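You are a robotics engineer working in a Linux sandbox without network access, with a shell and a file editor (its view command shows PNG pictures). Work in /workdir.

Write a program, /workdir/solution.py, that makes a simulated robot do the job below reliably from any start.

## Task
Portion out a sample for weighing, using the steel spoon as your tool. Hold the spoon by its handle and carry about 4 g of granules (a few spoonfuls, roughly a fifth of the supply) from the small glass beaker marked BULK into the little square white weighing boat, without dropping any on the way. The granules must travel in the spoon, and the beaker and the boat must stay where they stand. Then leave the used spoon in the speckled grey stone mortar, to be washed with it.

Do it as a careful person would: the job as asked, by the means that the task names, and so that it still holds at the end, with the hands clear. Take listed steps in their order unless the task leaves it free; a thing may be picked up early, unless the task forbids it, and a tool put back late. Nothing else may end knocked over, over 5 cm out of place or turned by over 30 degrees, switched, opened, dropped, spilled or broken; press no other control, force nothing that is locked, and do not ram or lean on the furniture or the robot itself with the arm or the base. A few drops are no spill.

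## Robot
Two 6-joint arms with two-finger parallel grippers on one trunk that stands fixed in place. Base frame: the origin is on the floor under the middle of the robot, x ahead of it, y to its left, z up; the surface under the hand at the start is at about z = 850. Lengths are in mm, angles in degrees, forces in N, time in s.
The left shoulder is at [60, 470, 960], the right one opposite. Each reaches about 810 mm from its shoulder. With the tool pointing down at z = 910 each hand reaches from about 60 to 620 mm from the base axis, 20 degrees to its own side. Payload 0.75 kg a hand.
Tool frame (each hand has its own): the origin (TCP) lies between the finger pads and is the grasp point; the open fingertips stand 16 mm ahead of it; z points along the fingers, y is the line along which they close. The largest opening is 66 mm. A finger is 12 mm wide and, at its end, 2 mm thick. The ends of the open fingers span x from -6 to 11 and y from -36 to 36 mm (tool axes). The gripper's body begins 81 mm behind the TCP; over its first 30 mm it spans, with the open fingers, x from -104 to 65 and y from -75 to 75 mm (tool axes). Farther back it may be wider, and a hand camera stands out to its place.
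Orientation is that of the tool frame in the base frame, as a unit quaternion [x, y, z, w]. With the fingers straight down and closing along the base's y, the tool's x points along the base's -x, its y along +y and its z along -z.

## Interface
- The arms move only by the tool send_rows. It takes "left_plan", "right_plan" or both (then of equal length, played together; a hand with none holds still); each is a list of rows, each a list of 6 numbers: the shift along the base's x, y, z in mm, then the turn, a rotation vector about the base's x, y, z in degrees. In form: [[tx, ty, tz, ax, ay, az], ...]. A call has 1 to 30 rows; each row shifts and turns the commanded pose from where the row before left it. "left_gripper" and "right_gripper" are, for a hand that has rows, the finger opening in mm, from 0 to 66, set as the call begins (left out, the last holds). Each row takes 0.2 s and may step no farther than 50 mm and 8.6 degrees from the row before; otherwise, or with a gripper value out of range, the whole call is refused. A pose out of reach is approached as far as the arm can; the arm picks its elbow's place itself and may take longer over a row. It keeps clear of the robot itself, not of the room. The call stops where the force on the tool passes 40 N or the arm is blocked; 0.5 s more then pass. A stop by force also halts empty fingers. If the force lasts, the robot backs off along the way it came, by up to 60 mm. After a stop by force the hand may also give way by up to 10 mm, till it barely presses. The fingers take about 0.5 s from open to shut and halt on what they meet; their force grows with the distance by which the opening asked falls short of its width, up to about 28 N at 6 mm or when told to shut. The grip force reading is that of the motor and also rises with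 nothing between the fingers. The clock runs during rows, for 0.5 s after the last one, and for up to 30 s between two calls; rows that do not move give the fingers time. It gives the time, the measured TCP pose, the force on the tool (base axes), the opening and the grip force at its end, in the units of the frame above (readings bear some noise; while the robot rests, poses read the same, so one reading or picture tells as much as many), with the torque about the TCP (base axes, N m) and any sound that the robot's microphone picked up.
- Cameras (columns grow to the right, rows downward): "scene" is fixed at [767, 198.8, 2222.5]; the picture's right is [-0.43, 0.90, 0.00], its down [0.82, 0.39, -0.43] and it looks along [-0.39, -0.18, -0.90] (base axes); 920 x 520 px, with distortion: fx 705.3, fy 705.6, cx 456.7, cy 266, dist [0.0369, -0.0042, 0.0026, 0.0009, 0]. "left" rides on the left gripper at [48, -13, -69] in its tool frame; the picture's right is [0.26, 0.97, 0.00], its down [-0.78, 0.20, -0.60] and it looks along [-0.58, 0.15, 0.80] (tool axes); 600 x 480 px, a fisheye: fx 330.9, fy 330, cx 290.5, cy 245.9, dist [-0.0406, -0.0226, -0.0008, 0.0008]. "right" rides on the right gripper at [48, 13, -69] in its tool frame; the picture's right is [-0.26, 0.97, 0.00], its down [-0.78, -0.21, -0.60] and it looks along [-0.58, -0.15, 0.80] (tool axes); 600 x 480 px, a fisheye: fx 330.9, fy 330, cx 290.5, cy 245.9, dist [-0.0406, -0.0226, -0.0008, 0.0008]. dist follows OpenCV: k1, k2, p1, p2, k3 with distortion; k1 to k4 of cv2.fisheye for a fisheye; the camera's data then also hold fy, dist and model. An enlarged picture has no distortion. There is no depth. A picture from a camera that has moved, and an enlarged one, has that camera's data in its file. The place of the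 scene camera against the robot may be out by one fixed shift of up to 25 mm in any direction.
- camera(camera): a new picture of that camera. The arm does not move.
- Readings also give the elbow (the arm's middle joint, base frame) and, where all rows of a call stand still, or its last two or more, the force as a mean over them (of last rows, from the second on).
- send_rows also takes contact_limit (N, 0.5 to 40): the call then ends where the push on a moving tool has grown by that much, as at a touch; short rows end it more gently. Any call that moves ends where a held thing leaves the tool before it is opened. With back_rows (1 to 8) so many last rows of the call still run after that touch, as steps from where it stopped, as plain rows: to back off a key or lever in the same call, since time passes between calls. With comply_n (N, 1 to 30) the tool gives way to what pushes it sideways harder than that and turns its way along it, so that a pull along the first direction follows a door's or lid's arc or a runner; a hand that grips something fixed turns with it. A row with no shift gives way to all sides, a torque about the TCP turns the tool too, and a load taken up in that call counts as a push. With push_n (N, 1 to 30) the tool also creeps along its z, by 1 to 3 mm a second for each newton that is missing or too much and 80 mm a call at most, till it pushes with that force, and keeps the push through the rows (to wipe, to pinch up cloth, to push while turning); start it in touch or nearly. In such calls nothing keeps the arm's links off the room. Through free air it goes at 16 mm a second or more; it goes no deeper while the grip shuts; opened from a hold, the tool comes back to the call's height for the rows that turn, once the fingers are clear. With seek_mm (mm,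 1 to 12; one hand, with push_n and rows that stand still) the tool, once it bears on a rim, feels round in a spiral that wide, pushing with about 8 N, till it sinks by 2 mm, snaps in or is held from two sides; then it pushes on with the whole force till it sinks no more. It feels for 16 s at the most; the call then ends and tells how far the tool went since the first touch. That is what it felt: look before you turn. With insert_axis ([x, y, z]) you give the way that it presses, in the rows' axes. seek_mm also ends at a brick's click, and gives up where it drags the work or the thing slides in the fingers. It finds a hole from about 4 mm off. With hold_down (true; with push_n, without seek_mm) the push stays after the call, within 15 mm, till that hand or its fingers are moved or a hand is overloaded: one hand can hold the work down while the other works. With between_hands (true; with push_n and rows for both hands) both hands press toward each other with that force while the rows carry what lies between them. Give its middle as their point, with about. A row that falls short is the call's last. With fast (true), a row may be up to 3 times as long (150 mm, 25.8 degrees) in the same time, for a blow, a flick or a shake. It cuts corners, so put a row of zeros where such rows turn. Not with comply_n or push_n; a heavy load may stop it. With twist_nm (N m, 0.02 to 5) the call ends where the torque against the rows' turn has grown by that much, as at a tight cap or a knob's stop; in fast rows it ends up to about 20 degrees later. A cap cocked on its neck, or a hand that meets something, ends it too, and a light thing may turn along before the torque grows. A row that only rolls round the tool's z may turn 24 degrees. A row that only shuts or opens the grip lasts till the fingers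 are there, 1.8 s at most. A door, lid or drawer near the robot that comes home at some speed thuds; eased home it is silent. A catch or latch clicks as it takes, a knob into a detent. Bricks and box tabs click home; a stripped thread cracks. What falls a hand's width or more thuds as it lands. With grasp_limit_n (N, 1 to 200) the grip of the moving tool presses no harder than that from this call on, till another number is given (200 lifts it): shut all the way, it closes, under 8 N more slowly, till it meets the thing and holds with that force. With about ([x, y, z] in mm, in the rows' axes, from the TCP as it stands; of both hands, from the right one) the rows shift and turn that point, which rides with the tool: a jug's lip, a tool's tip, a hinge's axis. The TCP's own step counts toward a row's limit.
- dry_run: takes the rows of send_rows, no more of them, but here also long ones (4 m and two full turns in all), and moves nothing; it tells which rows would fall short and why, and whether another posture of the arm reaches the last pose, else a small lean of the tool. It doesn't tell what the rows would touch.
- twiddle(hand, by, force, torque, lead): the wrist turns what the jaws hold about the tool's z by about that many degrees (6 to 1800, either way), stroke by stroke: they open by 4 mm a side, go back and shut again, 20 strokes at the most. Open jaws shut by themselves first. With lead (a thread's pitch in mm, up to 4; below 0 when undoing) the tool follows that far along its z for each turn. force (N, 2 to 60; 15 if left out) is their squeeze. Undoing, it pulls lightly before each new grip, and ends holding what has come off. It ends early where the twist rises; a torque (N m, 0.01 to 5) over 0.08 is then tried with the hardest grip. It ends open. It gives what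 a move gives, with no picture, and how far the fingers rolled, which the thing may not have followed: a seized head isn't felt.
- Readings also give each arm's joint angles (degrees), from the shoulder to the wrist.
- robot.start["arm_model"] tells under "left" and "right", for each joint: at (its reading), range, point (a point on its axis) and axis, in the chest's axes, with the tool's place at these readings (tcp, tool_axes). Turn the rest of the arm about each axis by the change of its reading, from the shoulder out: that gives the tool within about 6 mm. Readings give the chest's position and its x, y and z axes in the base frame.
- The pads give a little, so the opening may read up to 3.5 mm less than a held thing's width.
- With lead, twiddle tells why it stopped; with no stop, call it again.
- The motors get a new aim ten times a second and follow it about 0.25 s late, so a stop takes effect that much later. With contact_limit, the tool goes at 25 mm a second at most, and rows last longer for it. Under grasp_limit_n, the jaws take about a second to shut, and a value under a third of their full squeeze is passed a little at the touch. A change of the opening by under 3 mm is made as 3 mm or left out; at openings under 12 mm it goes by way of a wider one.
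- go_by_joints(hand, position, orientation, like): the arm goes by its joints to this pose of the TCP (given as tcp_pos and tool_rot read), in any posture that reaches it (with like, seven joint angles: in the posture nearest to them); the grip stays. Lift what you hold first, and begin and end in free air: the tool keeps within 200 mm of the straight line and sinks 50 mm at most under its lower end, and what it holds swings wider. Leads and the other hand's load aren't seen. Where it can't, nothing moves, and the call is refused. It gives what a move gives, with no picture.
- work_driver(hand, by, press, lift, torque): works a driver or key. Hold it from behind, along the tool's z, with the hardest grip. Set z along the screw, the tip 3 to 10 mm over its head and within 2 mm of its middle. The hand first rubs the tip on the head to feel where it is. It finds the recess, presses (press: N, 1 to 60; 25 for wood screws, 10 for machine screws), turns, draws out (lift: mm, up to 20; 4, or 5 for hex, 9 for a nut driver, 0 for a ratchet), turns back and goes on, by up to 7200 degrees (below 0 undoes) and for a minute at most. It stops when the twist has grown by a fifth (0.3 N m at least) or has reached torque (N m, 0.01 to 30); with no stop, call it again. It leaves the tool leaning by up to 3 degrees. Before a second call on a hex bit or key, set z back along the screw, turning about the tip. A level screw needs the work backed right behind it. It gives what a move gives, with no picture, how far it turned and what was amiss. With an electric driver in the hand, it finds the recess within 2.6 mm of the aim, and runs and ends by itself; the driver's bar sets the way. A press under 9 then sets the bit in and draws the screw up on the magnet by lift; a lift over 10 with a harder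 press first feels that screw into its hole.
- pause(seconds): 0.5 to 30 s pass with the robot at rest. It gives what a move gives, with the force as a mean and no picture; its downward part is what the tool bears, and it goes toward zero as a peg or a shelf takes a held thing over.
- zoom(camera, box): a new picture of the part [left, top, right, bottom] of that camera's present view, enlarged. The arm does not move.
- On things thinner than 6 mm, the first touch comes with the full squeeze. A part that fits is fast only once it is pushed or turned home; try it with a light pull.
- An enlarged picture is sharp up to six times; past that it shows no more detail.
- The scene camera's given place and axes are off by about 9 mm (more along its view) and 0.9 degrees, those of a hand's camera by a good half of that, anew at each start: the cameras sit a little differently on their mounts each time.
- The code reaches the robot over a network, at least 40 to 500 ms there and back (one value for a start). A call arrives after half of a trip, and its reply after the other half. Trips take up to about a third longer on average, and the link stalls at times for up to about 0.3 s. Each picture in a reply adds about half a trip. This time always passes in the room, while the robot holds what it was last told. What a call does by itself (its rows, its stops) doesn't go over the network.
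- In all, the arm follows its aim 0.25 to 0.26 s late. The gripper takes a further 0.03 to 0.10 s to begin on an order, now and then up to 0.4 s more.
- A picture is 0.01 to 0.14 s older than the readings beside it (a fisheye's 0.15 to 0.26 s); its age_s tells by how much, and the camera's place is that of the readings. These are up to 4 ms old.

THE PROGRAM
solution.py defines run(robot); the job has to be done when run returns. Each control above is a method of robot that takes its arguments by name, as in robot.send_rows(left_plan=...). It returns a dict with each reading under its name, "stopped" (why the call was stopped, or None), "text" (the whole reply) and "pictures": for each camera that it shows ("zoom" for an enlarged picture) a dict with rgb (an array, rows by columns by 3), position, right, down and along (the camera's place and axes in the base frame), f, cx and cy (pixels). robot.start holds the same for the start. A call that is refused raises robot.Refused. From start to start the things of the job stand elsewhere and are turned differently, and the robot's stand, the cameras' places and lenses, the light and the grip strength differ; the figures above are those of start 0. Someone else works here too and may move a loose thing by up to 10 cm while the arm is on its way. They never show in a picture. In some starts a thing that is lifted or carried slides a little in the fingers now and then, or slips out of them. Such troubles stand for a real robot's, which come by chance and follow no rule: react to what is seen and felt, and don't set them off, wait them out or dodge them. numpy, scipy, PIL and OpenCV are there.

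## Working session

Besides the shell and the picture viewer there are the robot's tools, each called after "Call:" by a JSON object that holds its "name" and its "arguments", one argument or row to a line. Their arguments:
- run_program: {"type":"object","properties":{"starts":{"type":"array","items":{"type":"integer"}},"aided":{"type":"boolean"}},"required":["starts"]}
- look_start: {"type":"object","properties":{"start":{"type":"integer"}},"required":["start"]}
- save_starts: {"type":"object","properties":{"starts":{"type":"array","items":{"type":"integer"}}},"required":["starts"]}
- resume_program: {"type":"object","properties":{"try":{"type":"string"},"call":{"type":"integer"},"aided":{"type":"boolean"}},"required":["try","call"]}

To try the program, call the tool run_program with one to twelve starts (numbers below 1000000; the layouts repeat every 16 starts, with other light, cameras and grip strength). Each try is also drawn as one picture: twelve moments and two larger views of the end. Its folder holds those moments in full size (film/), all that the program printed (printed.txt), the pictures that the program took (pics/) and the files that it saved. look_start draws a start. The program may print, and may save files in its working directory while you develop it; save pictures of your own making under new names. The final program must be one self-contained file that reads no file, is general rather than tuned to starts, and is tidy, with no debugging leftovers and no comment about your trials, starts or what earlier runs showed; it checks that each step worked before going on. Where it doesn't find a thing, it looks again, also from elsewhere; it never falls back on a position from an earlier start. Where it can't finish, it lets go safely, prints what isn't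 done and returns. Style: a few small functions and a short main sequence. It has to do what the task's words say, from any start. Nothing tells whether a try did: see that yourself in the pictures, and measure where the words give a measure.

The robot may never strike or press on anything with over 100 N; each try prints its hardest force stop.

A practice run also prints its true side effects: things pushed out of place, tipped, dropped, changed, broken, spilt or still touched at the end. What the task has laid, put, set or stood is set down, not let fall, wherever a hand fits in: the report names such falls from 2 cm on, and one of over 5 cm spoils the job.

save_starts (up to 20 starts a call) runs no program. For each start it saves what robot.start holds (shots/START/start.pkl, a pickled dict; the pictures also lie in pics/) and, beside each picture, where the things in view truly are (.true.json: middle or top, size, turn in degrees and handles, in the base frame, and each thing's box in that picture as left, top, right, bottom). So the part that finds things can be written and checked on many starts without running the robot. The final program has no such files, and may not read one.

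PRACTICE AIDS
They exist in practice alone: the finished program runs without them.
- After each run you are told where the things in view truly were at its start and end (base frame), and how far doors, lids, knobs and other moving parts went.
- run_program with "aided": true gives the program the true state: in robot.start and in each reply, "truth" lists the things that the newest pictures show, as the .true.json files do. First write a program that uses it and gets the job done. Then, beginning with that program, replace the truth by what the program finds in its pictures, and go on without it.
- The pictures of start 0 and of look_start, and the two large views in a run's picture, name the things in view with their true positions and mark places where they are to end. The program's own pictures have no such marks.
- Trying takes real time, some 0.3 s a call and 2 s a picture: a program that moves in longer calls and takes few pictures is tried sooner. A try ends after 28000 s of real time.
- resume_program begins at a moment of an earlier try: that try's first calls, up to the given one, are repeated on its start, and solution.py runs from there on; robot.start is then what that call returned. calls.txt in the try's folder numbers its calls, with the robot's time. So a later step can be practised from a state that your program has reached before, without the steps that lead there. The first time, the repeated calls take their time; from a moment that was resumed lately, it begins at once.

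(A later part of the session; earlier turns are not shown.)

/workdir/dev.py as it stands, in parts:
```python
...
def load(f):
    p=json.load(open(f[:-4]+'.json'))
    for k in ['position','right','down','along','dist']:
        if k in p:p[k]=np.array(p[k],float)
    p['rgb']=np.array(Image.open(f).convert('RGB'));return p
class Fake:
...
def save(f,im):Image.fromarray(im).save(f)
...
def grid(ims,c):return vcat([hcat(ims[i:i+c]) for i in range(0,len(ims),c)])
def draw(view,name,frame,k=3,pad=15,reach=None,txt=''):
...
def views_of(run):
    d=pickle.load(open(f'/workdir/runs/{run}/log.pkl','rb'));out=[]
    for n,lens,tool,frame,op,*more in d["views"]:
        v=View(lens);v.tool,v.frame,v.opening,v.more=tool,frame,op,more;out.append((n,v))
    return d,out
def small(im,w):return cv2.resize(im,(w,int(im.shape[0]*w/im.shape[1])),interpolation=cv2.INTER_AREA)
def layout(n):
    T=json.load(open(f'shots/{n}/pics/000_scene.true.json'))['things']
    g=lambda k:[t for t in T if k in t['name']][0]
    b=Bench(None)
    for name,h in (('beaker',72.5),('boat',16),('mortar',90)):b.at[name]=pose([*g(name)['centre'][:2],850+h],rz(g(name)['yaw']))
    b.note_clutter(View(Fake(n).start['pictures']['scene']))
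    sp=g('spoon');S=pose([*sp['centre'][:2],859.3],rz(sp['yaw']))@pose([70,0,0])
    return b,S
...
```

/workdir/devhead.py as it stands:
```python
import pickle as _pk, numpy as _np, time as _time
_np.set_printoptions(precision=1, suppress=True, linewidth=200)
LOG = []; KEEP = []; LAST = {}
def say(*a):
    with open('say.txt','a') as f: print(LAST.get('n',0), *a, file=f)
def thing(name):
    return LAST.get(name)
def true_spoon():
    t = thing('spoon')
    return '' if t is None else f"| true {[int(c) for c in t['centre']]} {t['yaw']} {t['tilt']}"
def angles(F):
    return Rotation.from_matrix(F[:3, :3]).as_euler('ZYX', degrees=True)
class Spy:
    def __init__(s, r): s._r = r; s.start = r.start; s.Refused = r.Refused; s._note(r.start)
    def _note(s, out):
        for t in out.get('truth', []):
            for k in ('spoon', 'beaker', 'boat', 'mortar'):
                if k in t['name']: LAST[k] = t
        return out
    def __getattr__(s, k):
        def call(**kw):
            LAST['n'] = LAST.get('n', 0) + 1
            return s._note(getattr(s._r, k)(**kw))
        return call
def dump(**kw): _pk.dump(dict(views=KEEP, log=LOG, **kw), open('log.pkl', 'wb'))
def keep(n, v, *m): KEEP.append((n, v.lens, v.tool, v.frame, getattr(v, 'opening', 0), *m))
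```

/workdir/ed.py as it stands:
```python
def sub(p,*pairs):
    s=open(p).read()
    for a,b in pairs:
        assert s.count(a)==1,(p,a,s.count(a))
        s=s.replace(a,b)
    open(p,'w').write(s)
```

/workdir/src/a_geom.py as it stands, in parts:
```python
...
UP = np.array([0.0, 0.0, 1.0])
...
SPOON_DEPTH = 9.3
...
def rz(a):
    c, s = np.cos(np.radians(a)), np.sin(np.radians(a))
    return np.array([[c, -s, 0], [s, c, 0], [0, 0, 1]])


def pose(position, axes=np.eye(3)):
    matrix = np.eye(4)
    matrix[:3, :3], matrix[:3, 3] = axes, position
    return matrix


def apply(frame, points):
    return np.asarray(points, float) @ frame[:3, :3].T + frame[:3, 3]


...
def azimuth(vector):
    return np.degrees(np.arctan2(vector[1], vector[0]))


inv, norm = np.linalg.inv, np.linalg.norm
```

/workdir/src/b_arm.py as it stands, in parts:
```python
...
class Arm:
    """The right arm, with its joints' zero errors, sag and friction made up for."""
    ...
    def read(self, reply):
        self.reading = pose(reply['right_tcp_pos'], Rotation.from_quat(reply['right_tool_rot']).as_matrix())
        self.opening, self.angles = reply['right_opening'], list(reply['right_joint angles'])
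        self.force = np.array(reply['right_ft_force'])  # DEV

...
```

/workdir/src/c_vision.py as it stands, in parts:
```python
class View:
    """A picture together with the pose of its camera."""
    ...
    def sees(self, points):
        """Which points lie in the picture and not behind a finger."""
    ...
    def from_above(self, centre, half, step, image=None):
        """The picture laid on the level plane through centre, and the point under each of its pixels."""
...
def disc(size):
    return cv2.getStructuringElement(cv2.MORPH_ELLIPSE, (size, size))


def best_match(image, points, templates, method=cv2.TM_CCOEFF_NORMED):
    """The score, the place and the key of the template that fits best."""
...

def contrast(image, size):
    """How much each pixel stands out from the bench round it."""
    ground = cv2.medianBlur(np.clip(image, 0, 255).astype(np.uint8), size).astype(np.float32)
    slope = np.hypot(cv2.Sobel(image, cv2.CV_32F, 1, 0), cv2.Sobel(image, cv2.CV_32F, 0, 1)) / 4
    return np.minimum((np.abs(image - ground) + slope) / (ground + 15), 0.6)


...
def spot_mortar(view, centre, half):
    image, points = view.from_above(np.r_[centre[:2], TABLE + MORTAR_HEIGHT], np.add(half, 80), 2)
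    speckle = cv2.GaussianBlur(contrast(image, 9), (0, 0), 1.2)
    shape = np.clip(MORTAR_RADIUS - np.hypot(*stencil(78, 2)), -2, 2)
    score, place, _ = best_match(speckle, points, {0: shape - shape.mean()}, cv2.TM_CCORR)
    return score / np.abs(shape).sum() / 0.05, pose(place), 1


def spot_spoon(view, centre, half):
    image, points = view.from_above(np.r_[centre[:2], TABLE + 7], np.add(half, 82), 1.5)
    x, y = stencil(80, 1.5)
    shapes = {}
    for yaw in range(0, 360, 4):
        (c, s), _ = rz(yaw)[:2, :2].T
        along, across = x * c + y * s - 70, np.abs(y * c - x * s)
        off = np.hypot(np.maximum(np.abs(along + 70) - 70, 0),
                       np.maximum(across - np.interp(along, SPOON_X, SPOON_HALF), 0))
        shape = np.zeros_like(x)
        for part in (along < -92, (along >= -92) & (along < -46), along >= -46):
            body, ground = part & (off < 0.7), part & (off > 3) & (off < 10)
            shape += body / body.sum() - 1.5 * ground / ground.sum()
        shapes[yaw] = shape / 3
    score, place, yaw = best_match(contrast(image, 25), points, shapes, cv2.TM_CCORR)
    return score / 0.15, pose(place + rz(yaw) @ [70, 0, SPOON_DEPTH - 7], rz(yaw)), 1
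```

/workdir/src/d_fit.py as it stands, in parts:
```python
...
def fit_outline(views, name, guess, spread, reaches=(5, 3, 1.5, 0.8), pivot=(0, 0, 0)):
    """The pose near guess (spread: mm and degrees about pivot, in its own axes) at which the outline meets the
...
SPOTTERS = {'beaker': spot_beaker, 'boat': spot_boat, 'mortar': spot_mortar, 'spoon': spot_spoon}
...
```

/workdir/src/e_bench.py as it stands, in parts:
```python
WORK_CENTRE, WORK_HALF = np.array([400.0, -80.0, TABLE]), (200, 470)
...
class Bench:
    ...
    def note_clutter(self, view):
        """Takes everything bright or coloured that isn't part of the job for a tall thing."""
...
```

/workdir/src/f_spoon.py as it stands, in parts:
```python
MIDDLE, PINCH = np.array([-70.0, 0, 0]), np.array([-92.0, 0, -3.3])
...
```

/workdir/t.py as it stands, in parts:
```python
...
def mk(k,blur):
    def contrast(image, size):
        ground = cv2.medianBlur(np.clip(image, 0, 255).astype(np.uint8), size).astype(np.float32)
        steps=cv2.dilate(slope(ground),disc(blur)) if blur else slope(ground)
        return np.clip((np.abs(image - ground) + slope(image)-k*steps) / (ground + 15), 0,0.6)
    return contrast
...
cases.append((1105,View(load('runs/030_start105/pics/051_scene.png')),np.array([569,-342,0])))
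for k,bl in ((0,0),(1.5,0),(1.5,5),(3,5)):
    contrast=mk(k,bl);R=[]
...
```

```bash
cd /workdir && cat > t2.py <<'E'
exec(open('dev.py').read())
T=[]
for r in ['027_start32','027_start38','028_start102','028_start103','029_start108','029_start112','029_start115','029_start121','029_start123','030_start105']:
    d,V=views_of(r)
    for v in [v for n,v in V if n=='lying'][:4]:
        F=v.more[0];F=pose([*F[:2,3],d['z']+SPOON_DEPTH],rz(azimuth(F[:3,0])));o=[]
        for sp,re in (([6,6,.15,12,.1,5],(8,5,3,1.5,.8)),([6,6,.15,12,.1,5],(8,5,3,1.5)),([6,6,.5,12,.1,5],(8,5,3,1.5,1)),([6,6,1.5,12,.1,5],(8,5,3,1.5,.8))):
            G,s=fit_outline([v],'spoon',F,sp,re,MIDDLE-UP*9);o.append(f'{s:.2f} {(apply(G,PINCH)-apply(v.more[0],PINCH)).round(1)}')
        print(r,*o,sep=' | ')
E
python t2.py
```

```text
027_start32 | 0.83 [ 0. -0.  0.] | 0.92 [0. 0. 0.] | 0.87 [0.  0.  0.1] | 0.83 [0.1 0.  0.4]
027_start32 | 0.68 [0. 0. 0.] | 0.80 [-0.   0.1 -0. ] | 0.76 [0.6 0.1 1. ] | 0.71 [1.2 0.1 2. ]
027_start38 | 0.93 [ 0. -0.  0.] | 0.93 [ 0. -0. -0.] | 0.92 [-0.   0.1  0.3] | 0.90 [-0.   0.4  1.3]
027_start38 | 0.19 [-0.9 -0.5  1.6] | 0.21 [-1.  -0.3  1.6] | 0.21 [-1.  -0.5  1.6] | 0.16 [-1.4 -0.   1.1]
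027_start38 | 0.95 [-0.  -0.1  0.2] | 0.94 [-0.  -0.1  0.2] | 0.93 [-0.  -0.1  0.2] | 0.95 [-0.   0.1  0.5]
027_start38 | 0.82 [ 0.   0.  -0.1] | 0.95 [ 0.1  0.  -0.1] | 0.89 [-0.2  0.6  1.1] | 0.91 [-0.4  0.9  1.7]
028_start102 | 0.93 [ 0. -0.  0.] | 0.95 [0. 0. 0.] | 0.94 [ 0.  -0.1 -0.2] | 0.96 [ 0.  -0.3 -0.7]
028_start102 | 0.35 [ 0.  -0.4  0. ] | 0.33 [-0.2 -0.1  0.2] | 0.32 [-0.3  0.3  0.3] | 0.32 [-0.1 -0.3 -0. ]
028_start102 | 0.88 [-0.  0.  0.] | 0.90 [0. 0. 0.] | 0.87 [ 0.  -0.1 -0.1] | 0.90 [-0.  -0.2 -0.6]
028_start102 | 0.93 [-0. -0. -0.] | 0.94 [-0.  0. -0.] | 0.94 [-0.   0.3  0.5] | 0.90 [-0.1  1.   1.6]
028_start103 | 0.93 [-0. -0. -0.] | 0.94 [-0.  0. -0.] | 0.94 [-0.   0.   0.7] | 0.94 [-0.3  0.2  3.4]
028_start103 | 0.18 [-0.1  0.1  0.1] | 0.24 [-0.   0.1  0.2] | 0.22 [ 0.1 -0.2  0. ] | 0.17 [ 0.1 -0.7 -0. ]
028_start103 | 0.93 [ 0.  -0.   0.1] | 0.94 [-0.1  0.   0. ] | 0.92 [-0.2  0.1  0.8] | 0.93 [-1.1  0.4  3.6]
028_start103 | 0.88 [ 0. -0.  0.] | 0.94 [-0. -0.  0.] | 0.85 [-0.7  0.   1. ] | 0.94 [-3.   0.1  4. ]
029_start108 | 0.71 [ 0.  0. -0.] | 0.79 [ 0.1  0.  -0. ] | 0.71 [ 0.1 -0.   0.3] | 0.73 [1.  0.2 3.7]
029_start108 | 0.58 [-0. -0. -0.] | 0.67 [-0.   0.1 -0. ] | 0.64 [0.7 0.  1.5] | 0.67 [1.7 0.1 3.5]
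029_start112 | 0.69 [ 0. -0. -0.] | 0.77 [ 0.  0. -0.] | 0.69 [ 0.  -0.   0.1] | 0.69 [0.2 0.1 0.7]
029_start112 | 0.68 [-0.  0. -0.] | 0.69 [-0.   0.1 -0.1] | 0.67 [0.4 0.1 0.8] | 0.69 [1.8 0.3 3.3]
029_start115 | 0.91 [ 0. -0. -0.] | 0.89 [ 0. -0. -0.] | 0.89 [ 0.  -0.   0.3] | 0.90 [ 0.2 -0.4  4.3]
029_start115 | 0.30 [-4.2  0.  -0.1] | 0.33 [-3.9  0.1 -0.1] | 0.29 [-4.2  0.1 -0. ] | 0.27 [-4.3  0.1  0.6]
029_start115 | 0.93 [-0.  0. -0.] | 0.94 [ 0. -0. -0.] | 0.93 [ 0.  -0.   0.2] | 0.93 [ 0.1 -0.1  0.8]
029_start115 | 0.89 [-0.  0. -0.] | 0.92 [ 0. -0. -0.] | 0.90 [ 0.1 -0.2  0.5] | 0.90 [ 1.  -1.7  3.1]
029_start121 | 0.85 [0. 0. 0.] | 0.93 [0.1 0.  0. ] | 0.88 [0.2 0.  0.5] | 0.89 [ 0.7 -0.1  2.3]
029_start121 | 0.72 [-0.  0.  0.] | 0.77 [ 0.  0. -0.] | 0.70 [ 0.1 -0.1  0.5] | 0.68 [0.7 0.1 1.8]
029_start121 | 0.69 [ 0. -0.  0.] | 0.81 [ 0.1  0.  -0. ] | 0.73 [ 0.3 -0.   0.4] | 0.73 [ 1.6 -0.3  2.4]
029_start123 | 0.92 [-0.  0. -0.] | 0.94 [-0.   0.  -0.1] | 0.90 [-0.5  0.3  1.9] | 0.97 [-0.6  0.4  2.6]
029_start123 | 0.77 [ 0. -0. -0.] | 0.88 [-0.  -0.1 -0.1] | 0.85 [-1.3  0.2  2.6] | 0.80 [-1.5  0.3  3. ]
030_start105 | 0.91 [ 0. -0. -0.] | 0.93 [ 0.1 -0.  -0. ] | 0.92 [ 0.1 -0.   0.1] | 0.92 [ 0.1 -0.1  0.3]
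030_start105 | 0.16 [-1.1 -0.1  0.1] | 0.18 [-1.  -0.   0.1] | 0.15 [-1.1 -0.2  0.2] | 0.16 [-1.1 -0.   1.1]
030_start105 | 0.29 [5.  5.2 0.7] | 0.33 [5.  5.2 0.7] | 0.30 [5.  5.3 0.7] | 0.29 [5.  5.3 0.6]
030_start105 | 0.27 [4.9 0.1 0.7] | 0.30 [5.  0.2 0.7] | 0.28 [4.9 0.1 0.6] | 0.28 [ 4.7  0.4 -0.1]
```

```bash
cd /workdir && python - <<'E'
s=open('t.py').read()
s=s[:s.index('for k,bl in')]+'''
contrast=mk(1.5,5);ims=[]
for n,v,m in cases:
    o=[]
    for x,y in product((300,500),(-430,-195,40,275)):
        s,F,_=spot_spoon(v,np.array([x,y,850.]),(100,120));o.append((round(s,2),*apply(F,MIDDLE)[:2].round().tolist(),int(norm((apply(F,MIDDLE)-m)[:2]))))
    o.sort(reverse=True);print(n,m[:2].round(),o[:3])
    if o[0][3]>45 or o[0][0]<1.9:
        ims.append(v.from_above(np.r_[m[:2],857],120,.8,v.rgb)[0]);ims.append((contrast(v.from_above(np.r_[m[:2],857],120,1.5)[0],25)*400).clip(0,255).astype(np.uint8)[...,None].repeat(3,2).repeat(2,0).repeat(2,1))
save('v/a.png',grid(ims,6))
'''
open('t.py','w').write(s)
E
python t.py
```

```text
32 [ 358. -390.] [(2.35, 346.0, -347.0, 44), (1.3, 398.0, -347.0, 58), (0.69, 200.0, 175.0, 586)]
33 [ 345. -227.] [(2.11, 346.0, -238.0, 11), (1.24, 198.0, 250.0, 499), (0.72, 596.0, -442.0, 329)]
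34 [ 407. -250.] [(2.48, 400.0, -253.0, 7), (2.45, 400.0, -253.0, 7), (0.77, 468.0, -509.0, 266)]
37 [ 394. -388.] [(2.34, 417.0, -370.0, 29), (1.71, 396.0, -341.0, 47), (1.21, 378.0, -318.0, 72)]
38 [ 323. -188.] [(2.51, 346.0, -200.0, 26), (2.24, 556.0, -546.0, 427), (0.97, 253.0, 54.0, 251)]
39 [ 278. -333.] [(2.44, 286.0, -356.0, 24), (0.76, 500.0, -485.0, 268), (0.59, 198.0, 45.0, 386)]
100 [ 353. -270.] [(2.45, 352.0, -288.0, 17), (1.36, 537.0, -552.0, 337), (1.24, 348.0, -308.0, 38)]
101 [ 394. -388.] [(2.52, 388.0, -378.0, 11), (1.88, 198.0, 288.0, 703), (1.72, 398.0, -390.0, 4)]
102 [ 323. -188.] [(2.2, 310.0, -186.0, 13), (0.85, 229.0, 14.0, 222), (0.64, 568.0, -454.0, 361)]
103 [ 278. -333.] [(2.62, 283.0, -341.0, 9), (0.86, 554.0, -390.0, 281), (0.77, 198.0, -3.0, 339)]
104 [ 341. -200.] [(2.36, 331.0, -232.0, 33), (0.97, 355.0, -308.0, 108), (0.84, 222.0, 18.0, 248)]
105 [ 476. -339.] [(2.65, 482.0, -353.0, 15), (0.75, 268.0, 152.0, 532), (0.73, 268.0, 152.0, 533)]
106 [ 373. -271.] [(2.19, 385.0, -295.0, 26), (1.64, 392.0, -310.0, 43), (1.32, 408.0, -336.0, 74)]
107 [ 365. -379.] [(2.43, 378.0, -371.0, 14), (1.44, 398.0, -378.0, 32), (0.78, 208.0, -280.0, 185)]
108 [ 381. -347.] [(2.34, 361.0, -329.0, 26), (1.49, 398.0, -335.0, 20), (1.04, 198.0, -318.0, 185)]
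109 [ 314. -372.] [(1.86, 289.0, -392.0, 32), (0.9, 602.0, -438.0, 295), (0.86, 198.0, 132.0, 517)]
110 [ 391. -313.] [(2.62, 346.0, -316.0, 45), (2.61, 346.0, -316.0, 45), (1.13, 398.0, -366.0, 53)]
111 [ 351. -250.] [(2.33, 334.0, -271.0, 27), (0.87, 277.0, -408.0, 174), (0.79, 543.0, -521.0, 332)]
112 [ 358. -390.] [(2.23, 338.0, -408.0, 26), (1.22, 220.0, -6.0, 408), (1.18, 398.0, -410.0, 44)]
113 [ 345. -227.] [(2.27, 352.0, -218.0, 11), (1.15, 218.0, 397.0, 636), (1.02, 218.0, -474.0, 277)]
114 [ 407. -250.] [(2.24, 396.0, -241.0, 14), (2.18, 398.0, -238.0, 15), (0.76, 454.0, -494.0, 248)]
115 [ 282. -270.] [(2.21, 268.0, -282.0, 18), (1.95, 526.0, -552.0, 373), (1.67, 289.0, -324.0, 54)]
121 [ 476. -339.] [(2.77, 492.0, -317.0, 27), (2.77, 492.0, -318.0, 26), (0.96, 214.0, -214.0, 290)]
123 [ 365. -379.] [(2.14, 358.0, -365.0, 15), (1.04, 198.0, 38.0, 448), (0.84, 562.0, -544.0, 257)]
1105 [ 569 -342] [(1.51, 574.0, -358.0, 16), (0.73, 268.0, 152.0, 578), (0.72, 268.0, 152.0, 578)]
```

View /workdir/v/a.png

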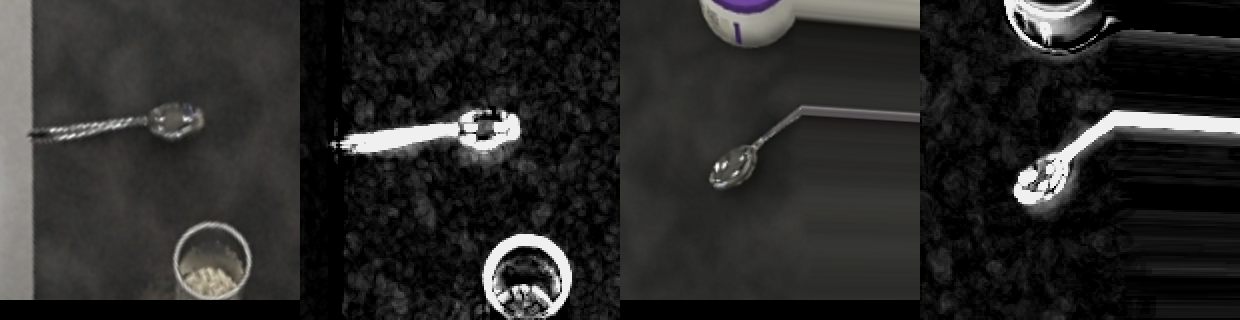

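```bash
cd /workdir && python - <<'E'
from ed import sub
sub('src/c_vision.py',
('''def contrast(image, size):
    """How much each pixel stands out from the bench round it."""
    ground = cv2.medianBlur(np.clip(image, 0, 255).astype(np.uint8), size).astype(np.float32)
    slope = np.hypot(cv2.Sobel(image, cv2.CV_32F, 1, 0), cv2.Sobel(image, cv2.CV_32F, 0, 1)) / 4
    return np.minimum((np.abs(image - ground) + slope) / (ground + 15), 0.6)
''','''def slope_of(image):
    return np.hypot(cv2.Sobel(image, cv2.CV_32F, 1, 0), cv2.Sobel(image, cv2.CV_32F, 0, 1)) / 4


def contrast(image, size):
    """How much each pixel stands out from the ground round it; the borders of wide things don't count."""
    ground = cv2.medianBlur(np.clip(image, 0, 255).astype(np.uint8), size).astype(np.float32)
    borders = cv2.dilate(slope_of(ground), disc(5))
    return np.clip((np.abs(image - ground) + slope_of(image) - 1.5 * borders) / (ground + 15), 0, 0.6)
'''),
("""    score, place, yaw = best_match(contrast(image, 25), points, shapes, cv2.TM_CCORR)
""","""    seen = view.sees(points.reshape(-1, 3)).reshape(image.shape)
    score, place, yaw = best_match(contrast(image, 25) * seen, points, shapes, cv2.TM_CCORR)
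"""))
E
cat > t.py <<'E'
exec(open('dev.py').read())
cases=[]
for r in sorted(glob.glob('runs/02[789]*')):
    n=int(r.split('start')[1]);b,S=layout(n%16)
    cases.append((n,View(load(sorted(glob.glob(r+'/pics/*_scene.png'))[1])),{'spoon':apply(S,MIDDLE),**{k:v[:3,3] for k,v in b.at.items()}}))
for name in('spoon','mortar'):
    R=[]
    for n,v,M in cases:
        tr,fa=0,0
        for x,y in product((300,500),(-430,-195,40,275)):
            s,F,_=SPOTTERS[name](v,np.array([x,y,850.]),(100,120));d=norm(((apply(F,MIDDLE) if name=='spoon' else F[:3,3])-M[name])[:2])
            if d<60:tr=max(tr,s)
            elif d>130:fa=max(fa,s)
        R.append((tr,fa))
    R=np.array(R);print(name,'true',np.sort(R[:,0])[:6],'false',np.sort(R[:,1])[-6:],'ratio',np.sort(R[:,0]/R[:,1])[:6])
a=Arm(Fake(9))
for f in('057','047'):
    v=View(load(f'runs/030_start105/pics/{f}_right.png'));v.tool=v.given@inv(a.given_mount);v.opening=66
    for c in((300,-330),(500,-330),(300,-130),(500,-130),(500,-530),(300,-530)):
        s,F,_=spot_spoon(v,np.array([*c,850.]),(100,100));print(f,c,round(s,2),apply(F,MIDDLE)[:2],round(azimuth(F[:3,0])))
E
python t.py
```

```text
spoon true [1.86 2.11 2.14 2.19 2.2  2.21] false [1.05 1.15 1.22 1.24 1.43 1.94] ratio [1.3  1.69 1.72 1.83 1.96 2.06]
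mortar true [1.27 1.36 1.37 1.38 1.38 1.42] false [0.67 0.7  0.73 0.91 1.15 1.38] ratio [1.19 1.76 1.9  2.22 2.37 2.38]
057 (300, -330) 0.95 [ 221.5 -267.5] -96
057 (500, -330) 2.35 [ 559.5 -345.5] 136
057 (300, -130) 0.94 [247.  -52.5] -92
057 (500, -130) 0.95 [ 460.5 -178.5] -144
057 (500, -530) 1.4 [ 600. -433.] -16
057 (300, -530) 0.25 [ 220.  -473.5] 88
047 (300, -330) 0.16 [ 359.5 -432.5] -64
047 (500, -330) 2.27 [ 562.5 -344. ] 136
047 (300, -130) 0.0 [ 307.  -229.5] 68
047 (500, -130) 0.14 [ 525.  -190.5] 64
047 (500, -530) 1.42 [ 550.5 -439. ] 128
047 (300, -530) 0.17 [ 359.5 -434.5] -64
```

```bash
cd /workdir && cat > t.py <<'E'
exec(open('dev.py').read())
cases=[]
for r in sorted(glob.glob('runs/02[4-9]*')):
    n=int(r.split('start')[1]);b,S=layout(n%16)
    cases.append((n,View(load(sorted(glob.glob(r+'/pics/*_scene.png'))[1])),{'spoon':apply(S,MIDDLE),**{k:v[:3,3] for k,v in b.at.items()}}))
new=contrast
def old(image, size):
    ground = cv2.medianBlur(np.clip(image, 0, 255).astype(np.uint8), size).astype(np.float32)
    return np.minimum((np.abs(image - ground) + slope_of(image)) / (ground + 15), 0.6)
for name,contrast in(('mortar',old),('mortar',new),('mortar',lambda im,s:new(im,15)),('beaker',new),('boat',new)):
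    R=[]
    for n,v,M in cases:
        tr,fa,w=0,0,None
        for x,y in product((300,500),(-430,-195,40,275)):
            s,F,_=SPOTTERS[name](v,np.array([x,y,850.]),(100,120));d=norm((F[:3,3]-M[name])[:2])
            if d<60:tr=max(tr,s)
            elif d>130 and s>fa:fa=s;w=F[:2,3]
        R.append((tr,fa,n,*w))
    R=np.array(R);i=np.argsort(R[:,0]/R[:,1]);print(name,'true',np.sort(R[:,0])[:6],'false',np.sort(R[:,1])[-6:],'ratio',(R[:,0]/R[:,1])[i[:6]],R[i[:2],2:])
E
python t.py
```

```text
mortar true [1.79 1.92 1.99 2.12 2.22 2.25] false [1.35 1.38 1.54 1.56 1.7  1.71] ratio [1.15 1.47 1.58 1.62 1.63 1.73] [[ 114.  204. -137.]
 [ 110.  560.  235.]]
mortar true [1.27 1.36 1.37 1.38 1.38 1.42] false [0.7  0.73 0.77 0.91 1.15 1.38] ratio [1.19 1.76 1.84 1.9  2.22 2.37] [[ 110.  554.  -85.]
 [ 108.  600. -103.]]
mortar true [1.96 2.27 2.36 2.39 2.42 2.43] false [0.92 0.93 1.08 1.15 1.24 1.52] ratio [1.82 1.86 2.54 2.71 2.73 2.75] [[ 114.  200. -133.]
 [ 110.  552.  -85.]]
beaker true [3.91 4.2  4.21 4.35 4.38 4.49] false [1.47 1.48 1.52 1.56 1.6  1.6 ] ratio [2.74 2.84 2.88 2.91 3.01 3.01] [[  9.  324.  216.6]
 [ 13.  354.4 217.4]]
boat true [1.36 1.36 1.36 1.37 1.37 1.37] false [1.08 1.1  1.11 1.12 1.12 1.14] ratio [1.21 1.22 1.25 1.26 1.27 1.27] [[ 33.  406.5 -83.5]
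 [  9.  429.  -72. ]]
```

```bash
cd /workdir && python - <<'E'
from ed import sub
sub('src/c_vision.py',("contrast(image, 9)","contrast(image, 15)"))
E
cat > t.py <<'E'
exec(open('dev.py').read())
ims=[]
runs=sorted(glob.glob('runs/02[4-9]*'))
for r in runs:
    d=pickle.load(open(r+'/log.pkl','rb'));n=int(r.split('start')[1]);b,S=layout(n%16)
    v=View(load(sorted(glob.glob(r+'/pics/*_scene.png'))[1]))
    rough={k:SPOTTERS[k](v,WORK_CENTRE,WORK_HALF)[1][:3,3] for k in('boat','beaker')}
    b.shift=np.mean([b.at[k][:3,3]-rough[k] for k in rough],0);b.note_clutter(v)
    c=b.clutter.data;inner=c[(c[:,0]<470)&(np.abs(c[:,1]+100)<420)]
    if len(inner):
        im,P=v.from_above(np.array([460.,-100,850]),(300,640),3,v.rgb);im=im.copy()
        for p in c:cv2.circle(im,(int((p[0]-160)/3),int((p[1]+740)/3)),1,(255,0,0),-1)
        cv2.putText(im,str(n),(2,14),0,.5,(0,0,255));ims.append(im)
print(len(ims),len(runs));save('v/a.png',grid(ims[:16],8))
E
python t.py; for k in beaker boat mortar; do echo $k; grep -h " $k \[" runs/02[7-9]_*/say.txt runs/03*/say.txt | sed 's/.*\] \([01]\.[0-9]*\) .*/\1/' | sort -n | head -12 | tr '\n' ' '; done
```

```text
0 30
beaker
0.67 0.68 0.68 0.68 0.69 0.69 0.69 0.69 0.69 0.69 0.71 0.71 boat
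0.73 0.73 0.73 0.74 0.76 0.76 0.76 0.76 0.76 0.76 0.76 0.76 mortar
0.58 0.62 0.82 0.84 0.85 0.87 0.89 0.9 0.9 0.9 0.93 0.93 Traceback (most recent call last):
  File "/workdir/t.py", line 14, in <module>
    print(len(ims),len(runs));save('v/a.png',grid(ims[:16],8))
                                             ~~~~^^^^^^^^^^^^
  File "<string>", line 18, in grid
  File "<string>", line 15, in vcat
ValueError: max() iterable argument is empty
```

View /workdir/v/a.png

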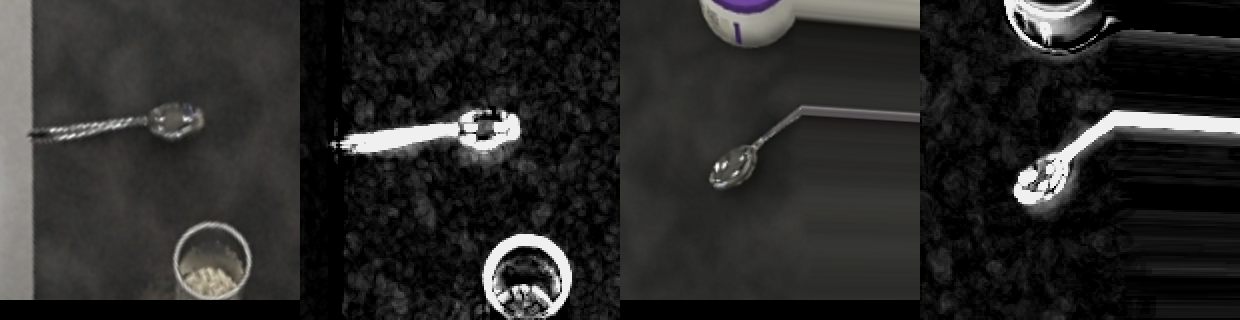

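```bash
cd /workdir && grep -H " mortar \[" runs/02[7-9]_*/say.txt | awk '{print $(NF-1),$0}' | sort -n | head -5 | cut -c1-120; cat > t.py <<'E'
exec(open('dev.py').read())
ims=[]
for r in sorted(glob.glob('runs/02[7-9]*')):
    d,V=views_of(r[5:])
    for n,v in V:
        if n=='mortar':
            F,s=fit_outline([v],'mortar',v.more[0],[6,6,.2,.1,.1,5],(3,2))
            if s<.85:ims.append(small(draw(v,'mortar',v.more[0],k=1,pad=200,reach=2,txt=f'{r[5:]} {s:.2f}'),450))
save('v/a.png',grid(ims,4))
E
python t.py
```

```text
0.58 runs/029_start121/say.txt:306 mortar [0.2 3.9 0.4] 0.58 None
0.62 runs/028_start104/say.txt:177 mortar [0.  8.5 0.2] 0.62 None
0.84 runs/029_start109/say.txt:174 mortar [-11.5  -9.4  -0. ] 0.84 None
0.85 runs/028_start102/say.txt:149 mortar [2.6 2.7 0.5] 0.85 None
0.87 runs/028_start106/say.txt:244 mortar [11.3  0.9  0.5] 0.87 None
```

View /workdir/v/a.png

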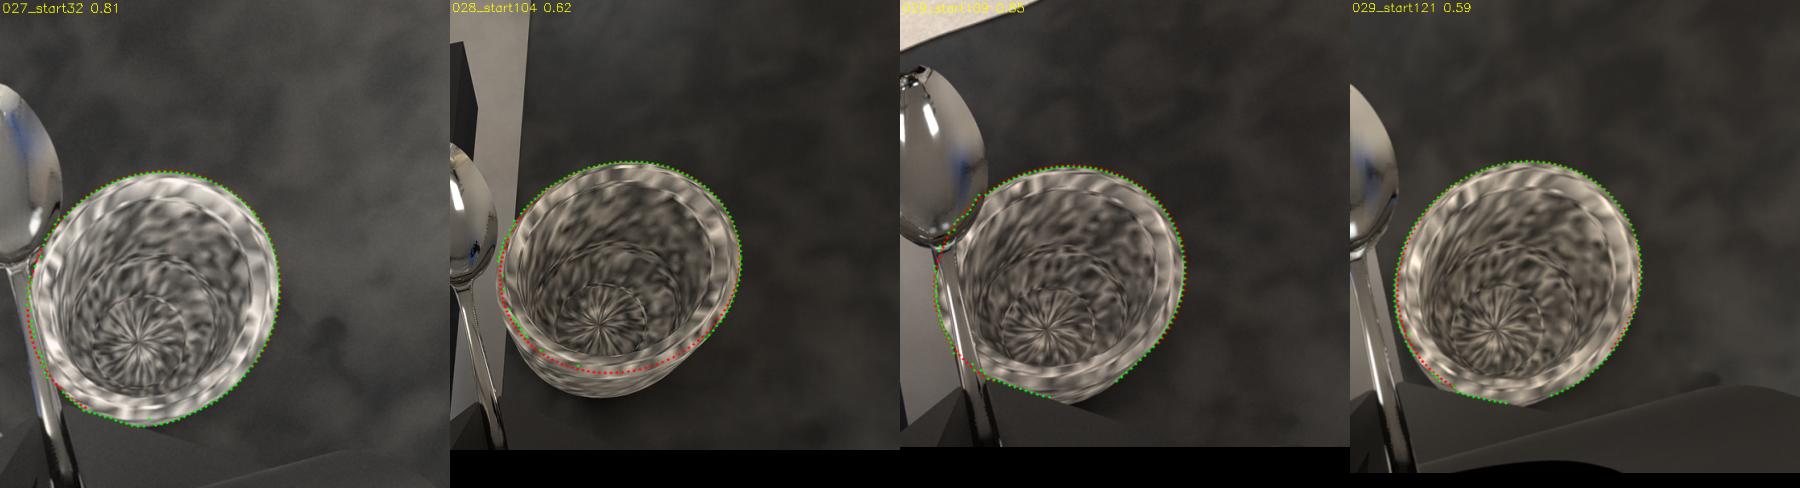

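```bash
cd /workdir && cat > t.py <<'E'
exec(open('dev.py').read())
for r in sorted(glob.glob('runs/02[7-9]*')):
    d,V=views_of(r[5:])
    for n,v in V:
        if n=='mortar':
            o=[]
            for sz,re in((.2,(14,9,5,3,2)),(.2,(14,9,5,3)),(1,(14,9,5,3)),(5,(14,9,5,3))):
                F,s=fit_outline([v],'mortar',v.more[0],[6,6,sz,.1,.1,5],re);o.append(f'{s:.2f} {(F-v.more[0])[:3,3].round(1)}')
            # false: 30 mm off
            f=max(fit_outline([v],'mortar',pose(rz(a)@[45,0,0])@v.more[0],[6,6,1,.1,.1,5],(14,9,5,3))[1] for a in range(0,360,60))
            print(r[5:],round(d['z'],1),*o,round(f,2),sep=' | ')
E
python t.py
```

```text
027_start32 | 847.4 | 0.82 [ 0.1  0.  -0. ] | 0.82 [ 0.2  0.  -0. ] | 0.82 [ 0.5  0.3 -1.3] | 0.82 [ 0.9  0.5 -1.9] | 0.37
027_start33 | 851.3 | 1.00 [-0.3 -0.2  0.3] | 1.00 [-0.1 -0.1  0.1] | 1.00 [-0.6 -0.4  0.7] | 1.00 [-0.7 -0.4  0.8] | 0.33
027_start34 | 847.9 | 1.00 [ 0.   0.1 -0. ] | 1.00 [ 0.  0. -0.] | 1.00 [ 0.4  0.4 -0.9] | 1.00 [ 0.6  0.5 -1. ] | 0.31
027_start37 | 851.4 | 0.91 [-0. -0. -0.] | 0.92 [-0. -0. -0.] | 0.93 [ 0.   0.1 -0.2] | 0.93 [ 0.1  0.1 -0.3] | 0.29
027_start38 | 849.4 | 1.00 [-0.1 -0.1  0.2] | 1.00 [-0.  -0.   0.1] | 1.00 [-0.2 -0.2  0.3] | 1.00 [-0.2 -0.2  0.4] | 0.27
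027_start39 | 849.1 | 0.92 [-0.  -0.   0.1] | 0.92 [-0.  -0.   0.1] | 0.92 [-0.1 -0.1  0.3] | 0.92 [-0.1 -0.1  0.4] | 0.25
028_start100 | 848.1 | 1.00 [-0.3 -0.5  0.5] | 1.00 [-0.1 -0.2  0.2] | 1.00 [-0.5 -1.   1. ] | 1.00 [-0.6 -1.1  1.1] | 0.29
028_start101 | 851.9 | 0.94 [-0. -0.  0.] | 0.95 [-0. -0.  0.] | 0.94 [-0. -0.  0.] | 0.94 [-0.  -0.1  0.1] | 0.38
028_start102 | 849.5 | 0.90 [-0.1 -0.3  0.4] | 0.98 [-0.  -0.1  0.2] | 1.00 [-0.6 -1.1  1.9] | 1.00 [-0.7 -1.2  2.1] | 0.32
028_start103 | 849.3 | 0.93 [-0.1 -0.1  0.2] | 0.92 [-0.1 -0.1  0.1] | 0.90 [-0.3 -0.3  0.7] | 0.90 [-0.3 -0.4  0.9] | 0.45
028_start104 | 850.9 | 0.64 [-0.1 -0.2  0.2] | 0.66 [-0.1 -0.1  0.2] | 0.99 [-1.3 -4.5  4.2] | 0.99 [-1.4 -4.8  4.4] | 0.28
028_start105 | 851.0 | 0.97 [-0.3 -0.9  1.1] | 0.96 [-0.2 -0.4  0.4] | 0.99 [-0.5 -1.4  1.7] | 0.99 [-0.5 -1.5  1.8] | 0.25
028_start106 | 849.6 | 0.87 [-0.3 -0.3  0.3] | 0.89 [-0.1 -0.2  0.2] | 1.00 [-1.1 -1.4  1.4] | 1.00 [-1.3 -1.6  1.6] | 0.29
028_start107 | 848.9 | 0.91 [-0.1 -0.2  0.3] | 0.92 [-0.1 -0.1  0.1] | 0.92 [-0.3 -0.5  0.7] | 0.89 [-0.4 -0.6  0.9] | 0.3
029_start108 | 848.9 | 0.95 [-0.1 -0.   0.2] | 0.95 [-0.1 -0.   0.1] | 0.95 [-0.2 -0.1  0.4] | 0.95 [-0.2 -0.2  0.5] | 0.36
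029_start109 | 849.1 | 0.83 [ 0.  0. -0.] | 0.83 [ 0.1  0.1 -0. ] | 0.85 [-0.   0.1 -0.1] | 0.85 [ 0.5  1.4 -2.2] | 0.28
029_start110 | 849.5 | 0.91 [-0.2 -0.3  0.5] | 0.90 [-0.1 -0.1  0.2] | 0.91 [-0.4 -0.7  1.3] | 0.93 [-0.5 -0.9  1.5] | 0.25
029_start111 | 848.7 | 1.00 [-0.2 -0.1  0.2] | 1.00 [-0.1 -0.   0.1] | 1.00 [-0.5 -0.3  0.7] | 1.00 [-0.7 -0.4  0.9] | 0.36
029_start112 | 849.9 | 0.99 [-0.  0. -0.] | 0.99 [-0.  0. -0.] | 0.99 [ 0.  0. -0.] | 0.99 [ 0.   0.  -0.1] | 0.34
029_start113 | 851.3 | 0.98 [-0.1 -0.1  0.2] | 0.98 [-0.  -0.1  0.1] | 0.97 [-0.3 -0.4  0.5] | 0.98 [-0.4 -0.5  0.7] | 0.38
029_start114 | 849.0 | 1.00 [-0. -0. -0.] | 1.00 [-0. -0. -0.] | 1.00 [ 0.3  0.2 -0.6] | 1.00 [ 0.4  0.3 -0.8] | 0.39
029_start115 | 849.5 | 1.00 [-0. -0. -0.] | 1.00 [-0. -0. -0.] | 1.00 [ 0.5  0.7 -0.9] | 1.00 [ 0.6  0.9 -1.1] | 0.3
029_start121 | 850.7 | 0.61 [-0.2 -0.3  0.5] | 0.68 [-0.1 -0.1  0.2] | 1.00 [-1.7 -2.5  3.5] | 1.00 [-1.8 -2.7  3.7] | 0.34
029_start123 | 848.2 | 1.00 [-0.1 -0.2  0.2] | 1.00 [-0.  -0.1  0.1] | 1.00 [-0.2 -0.4  0.5] | 1.00 [-0.2 -0.4  0.6] | 0.24
```

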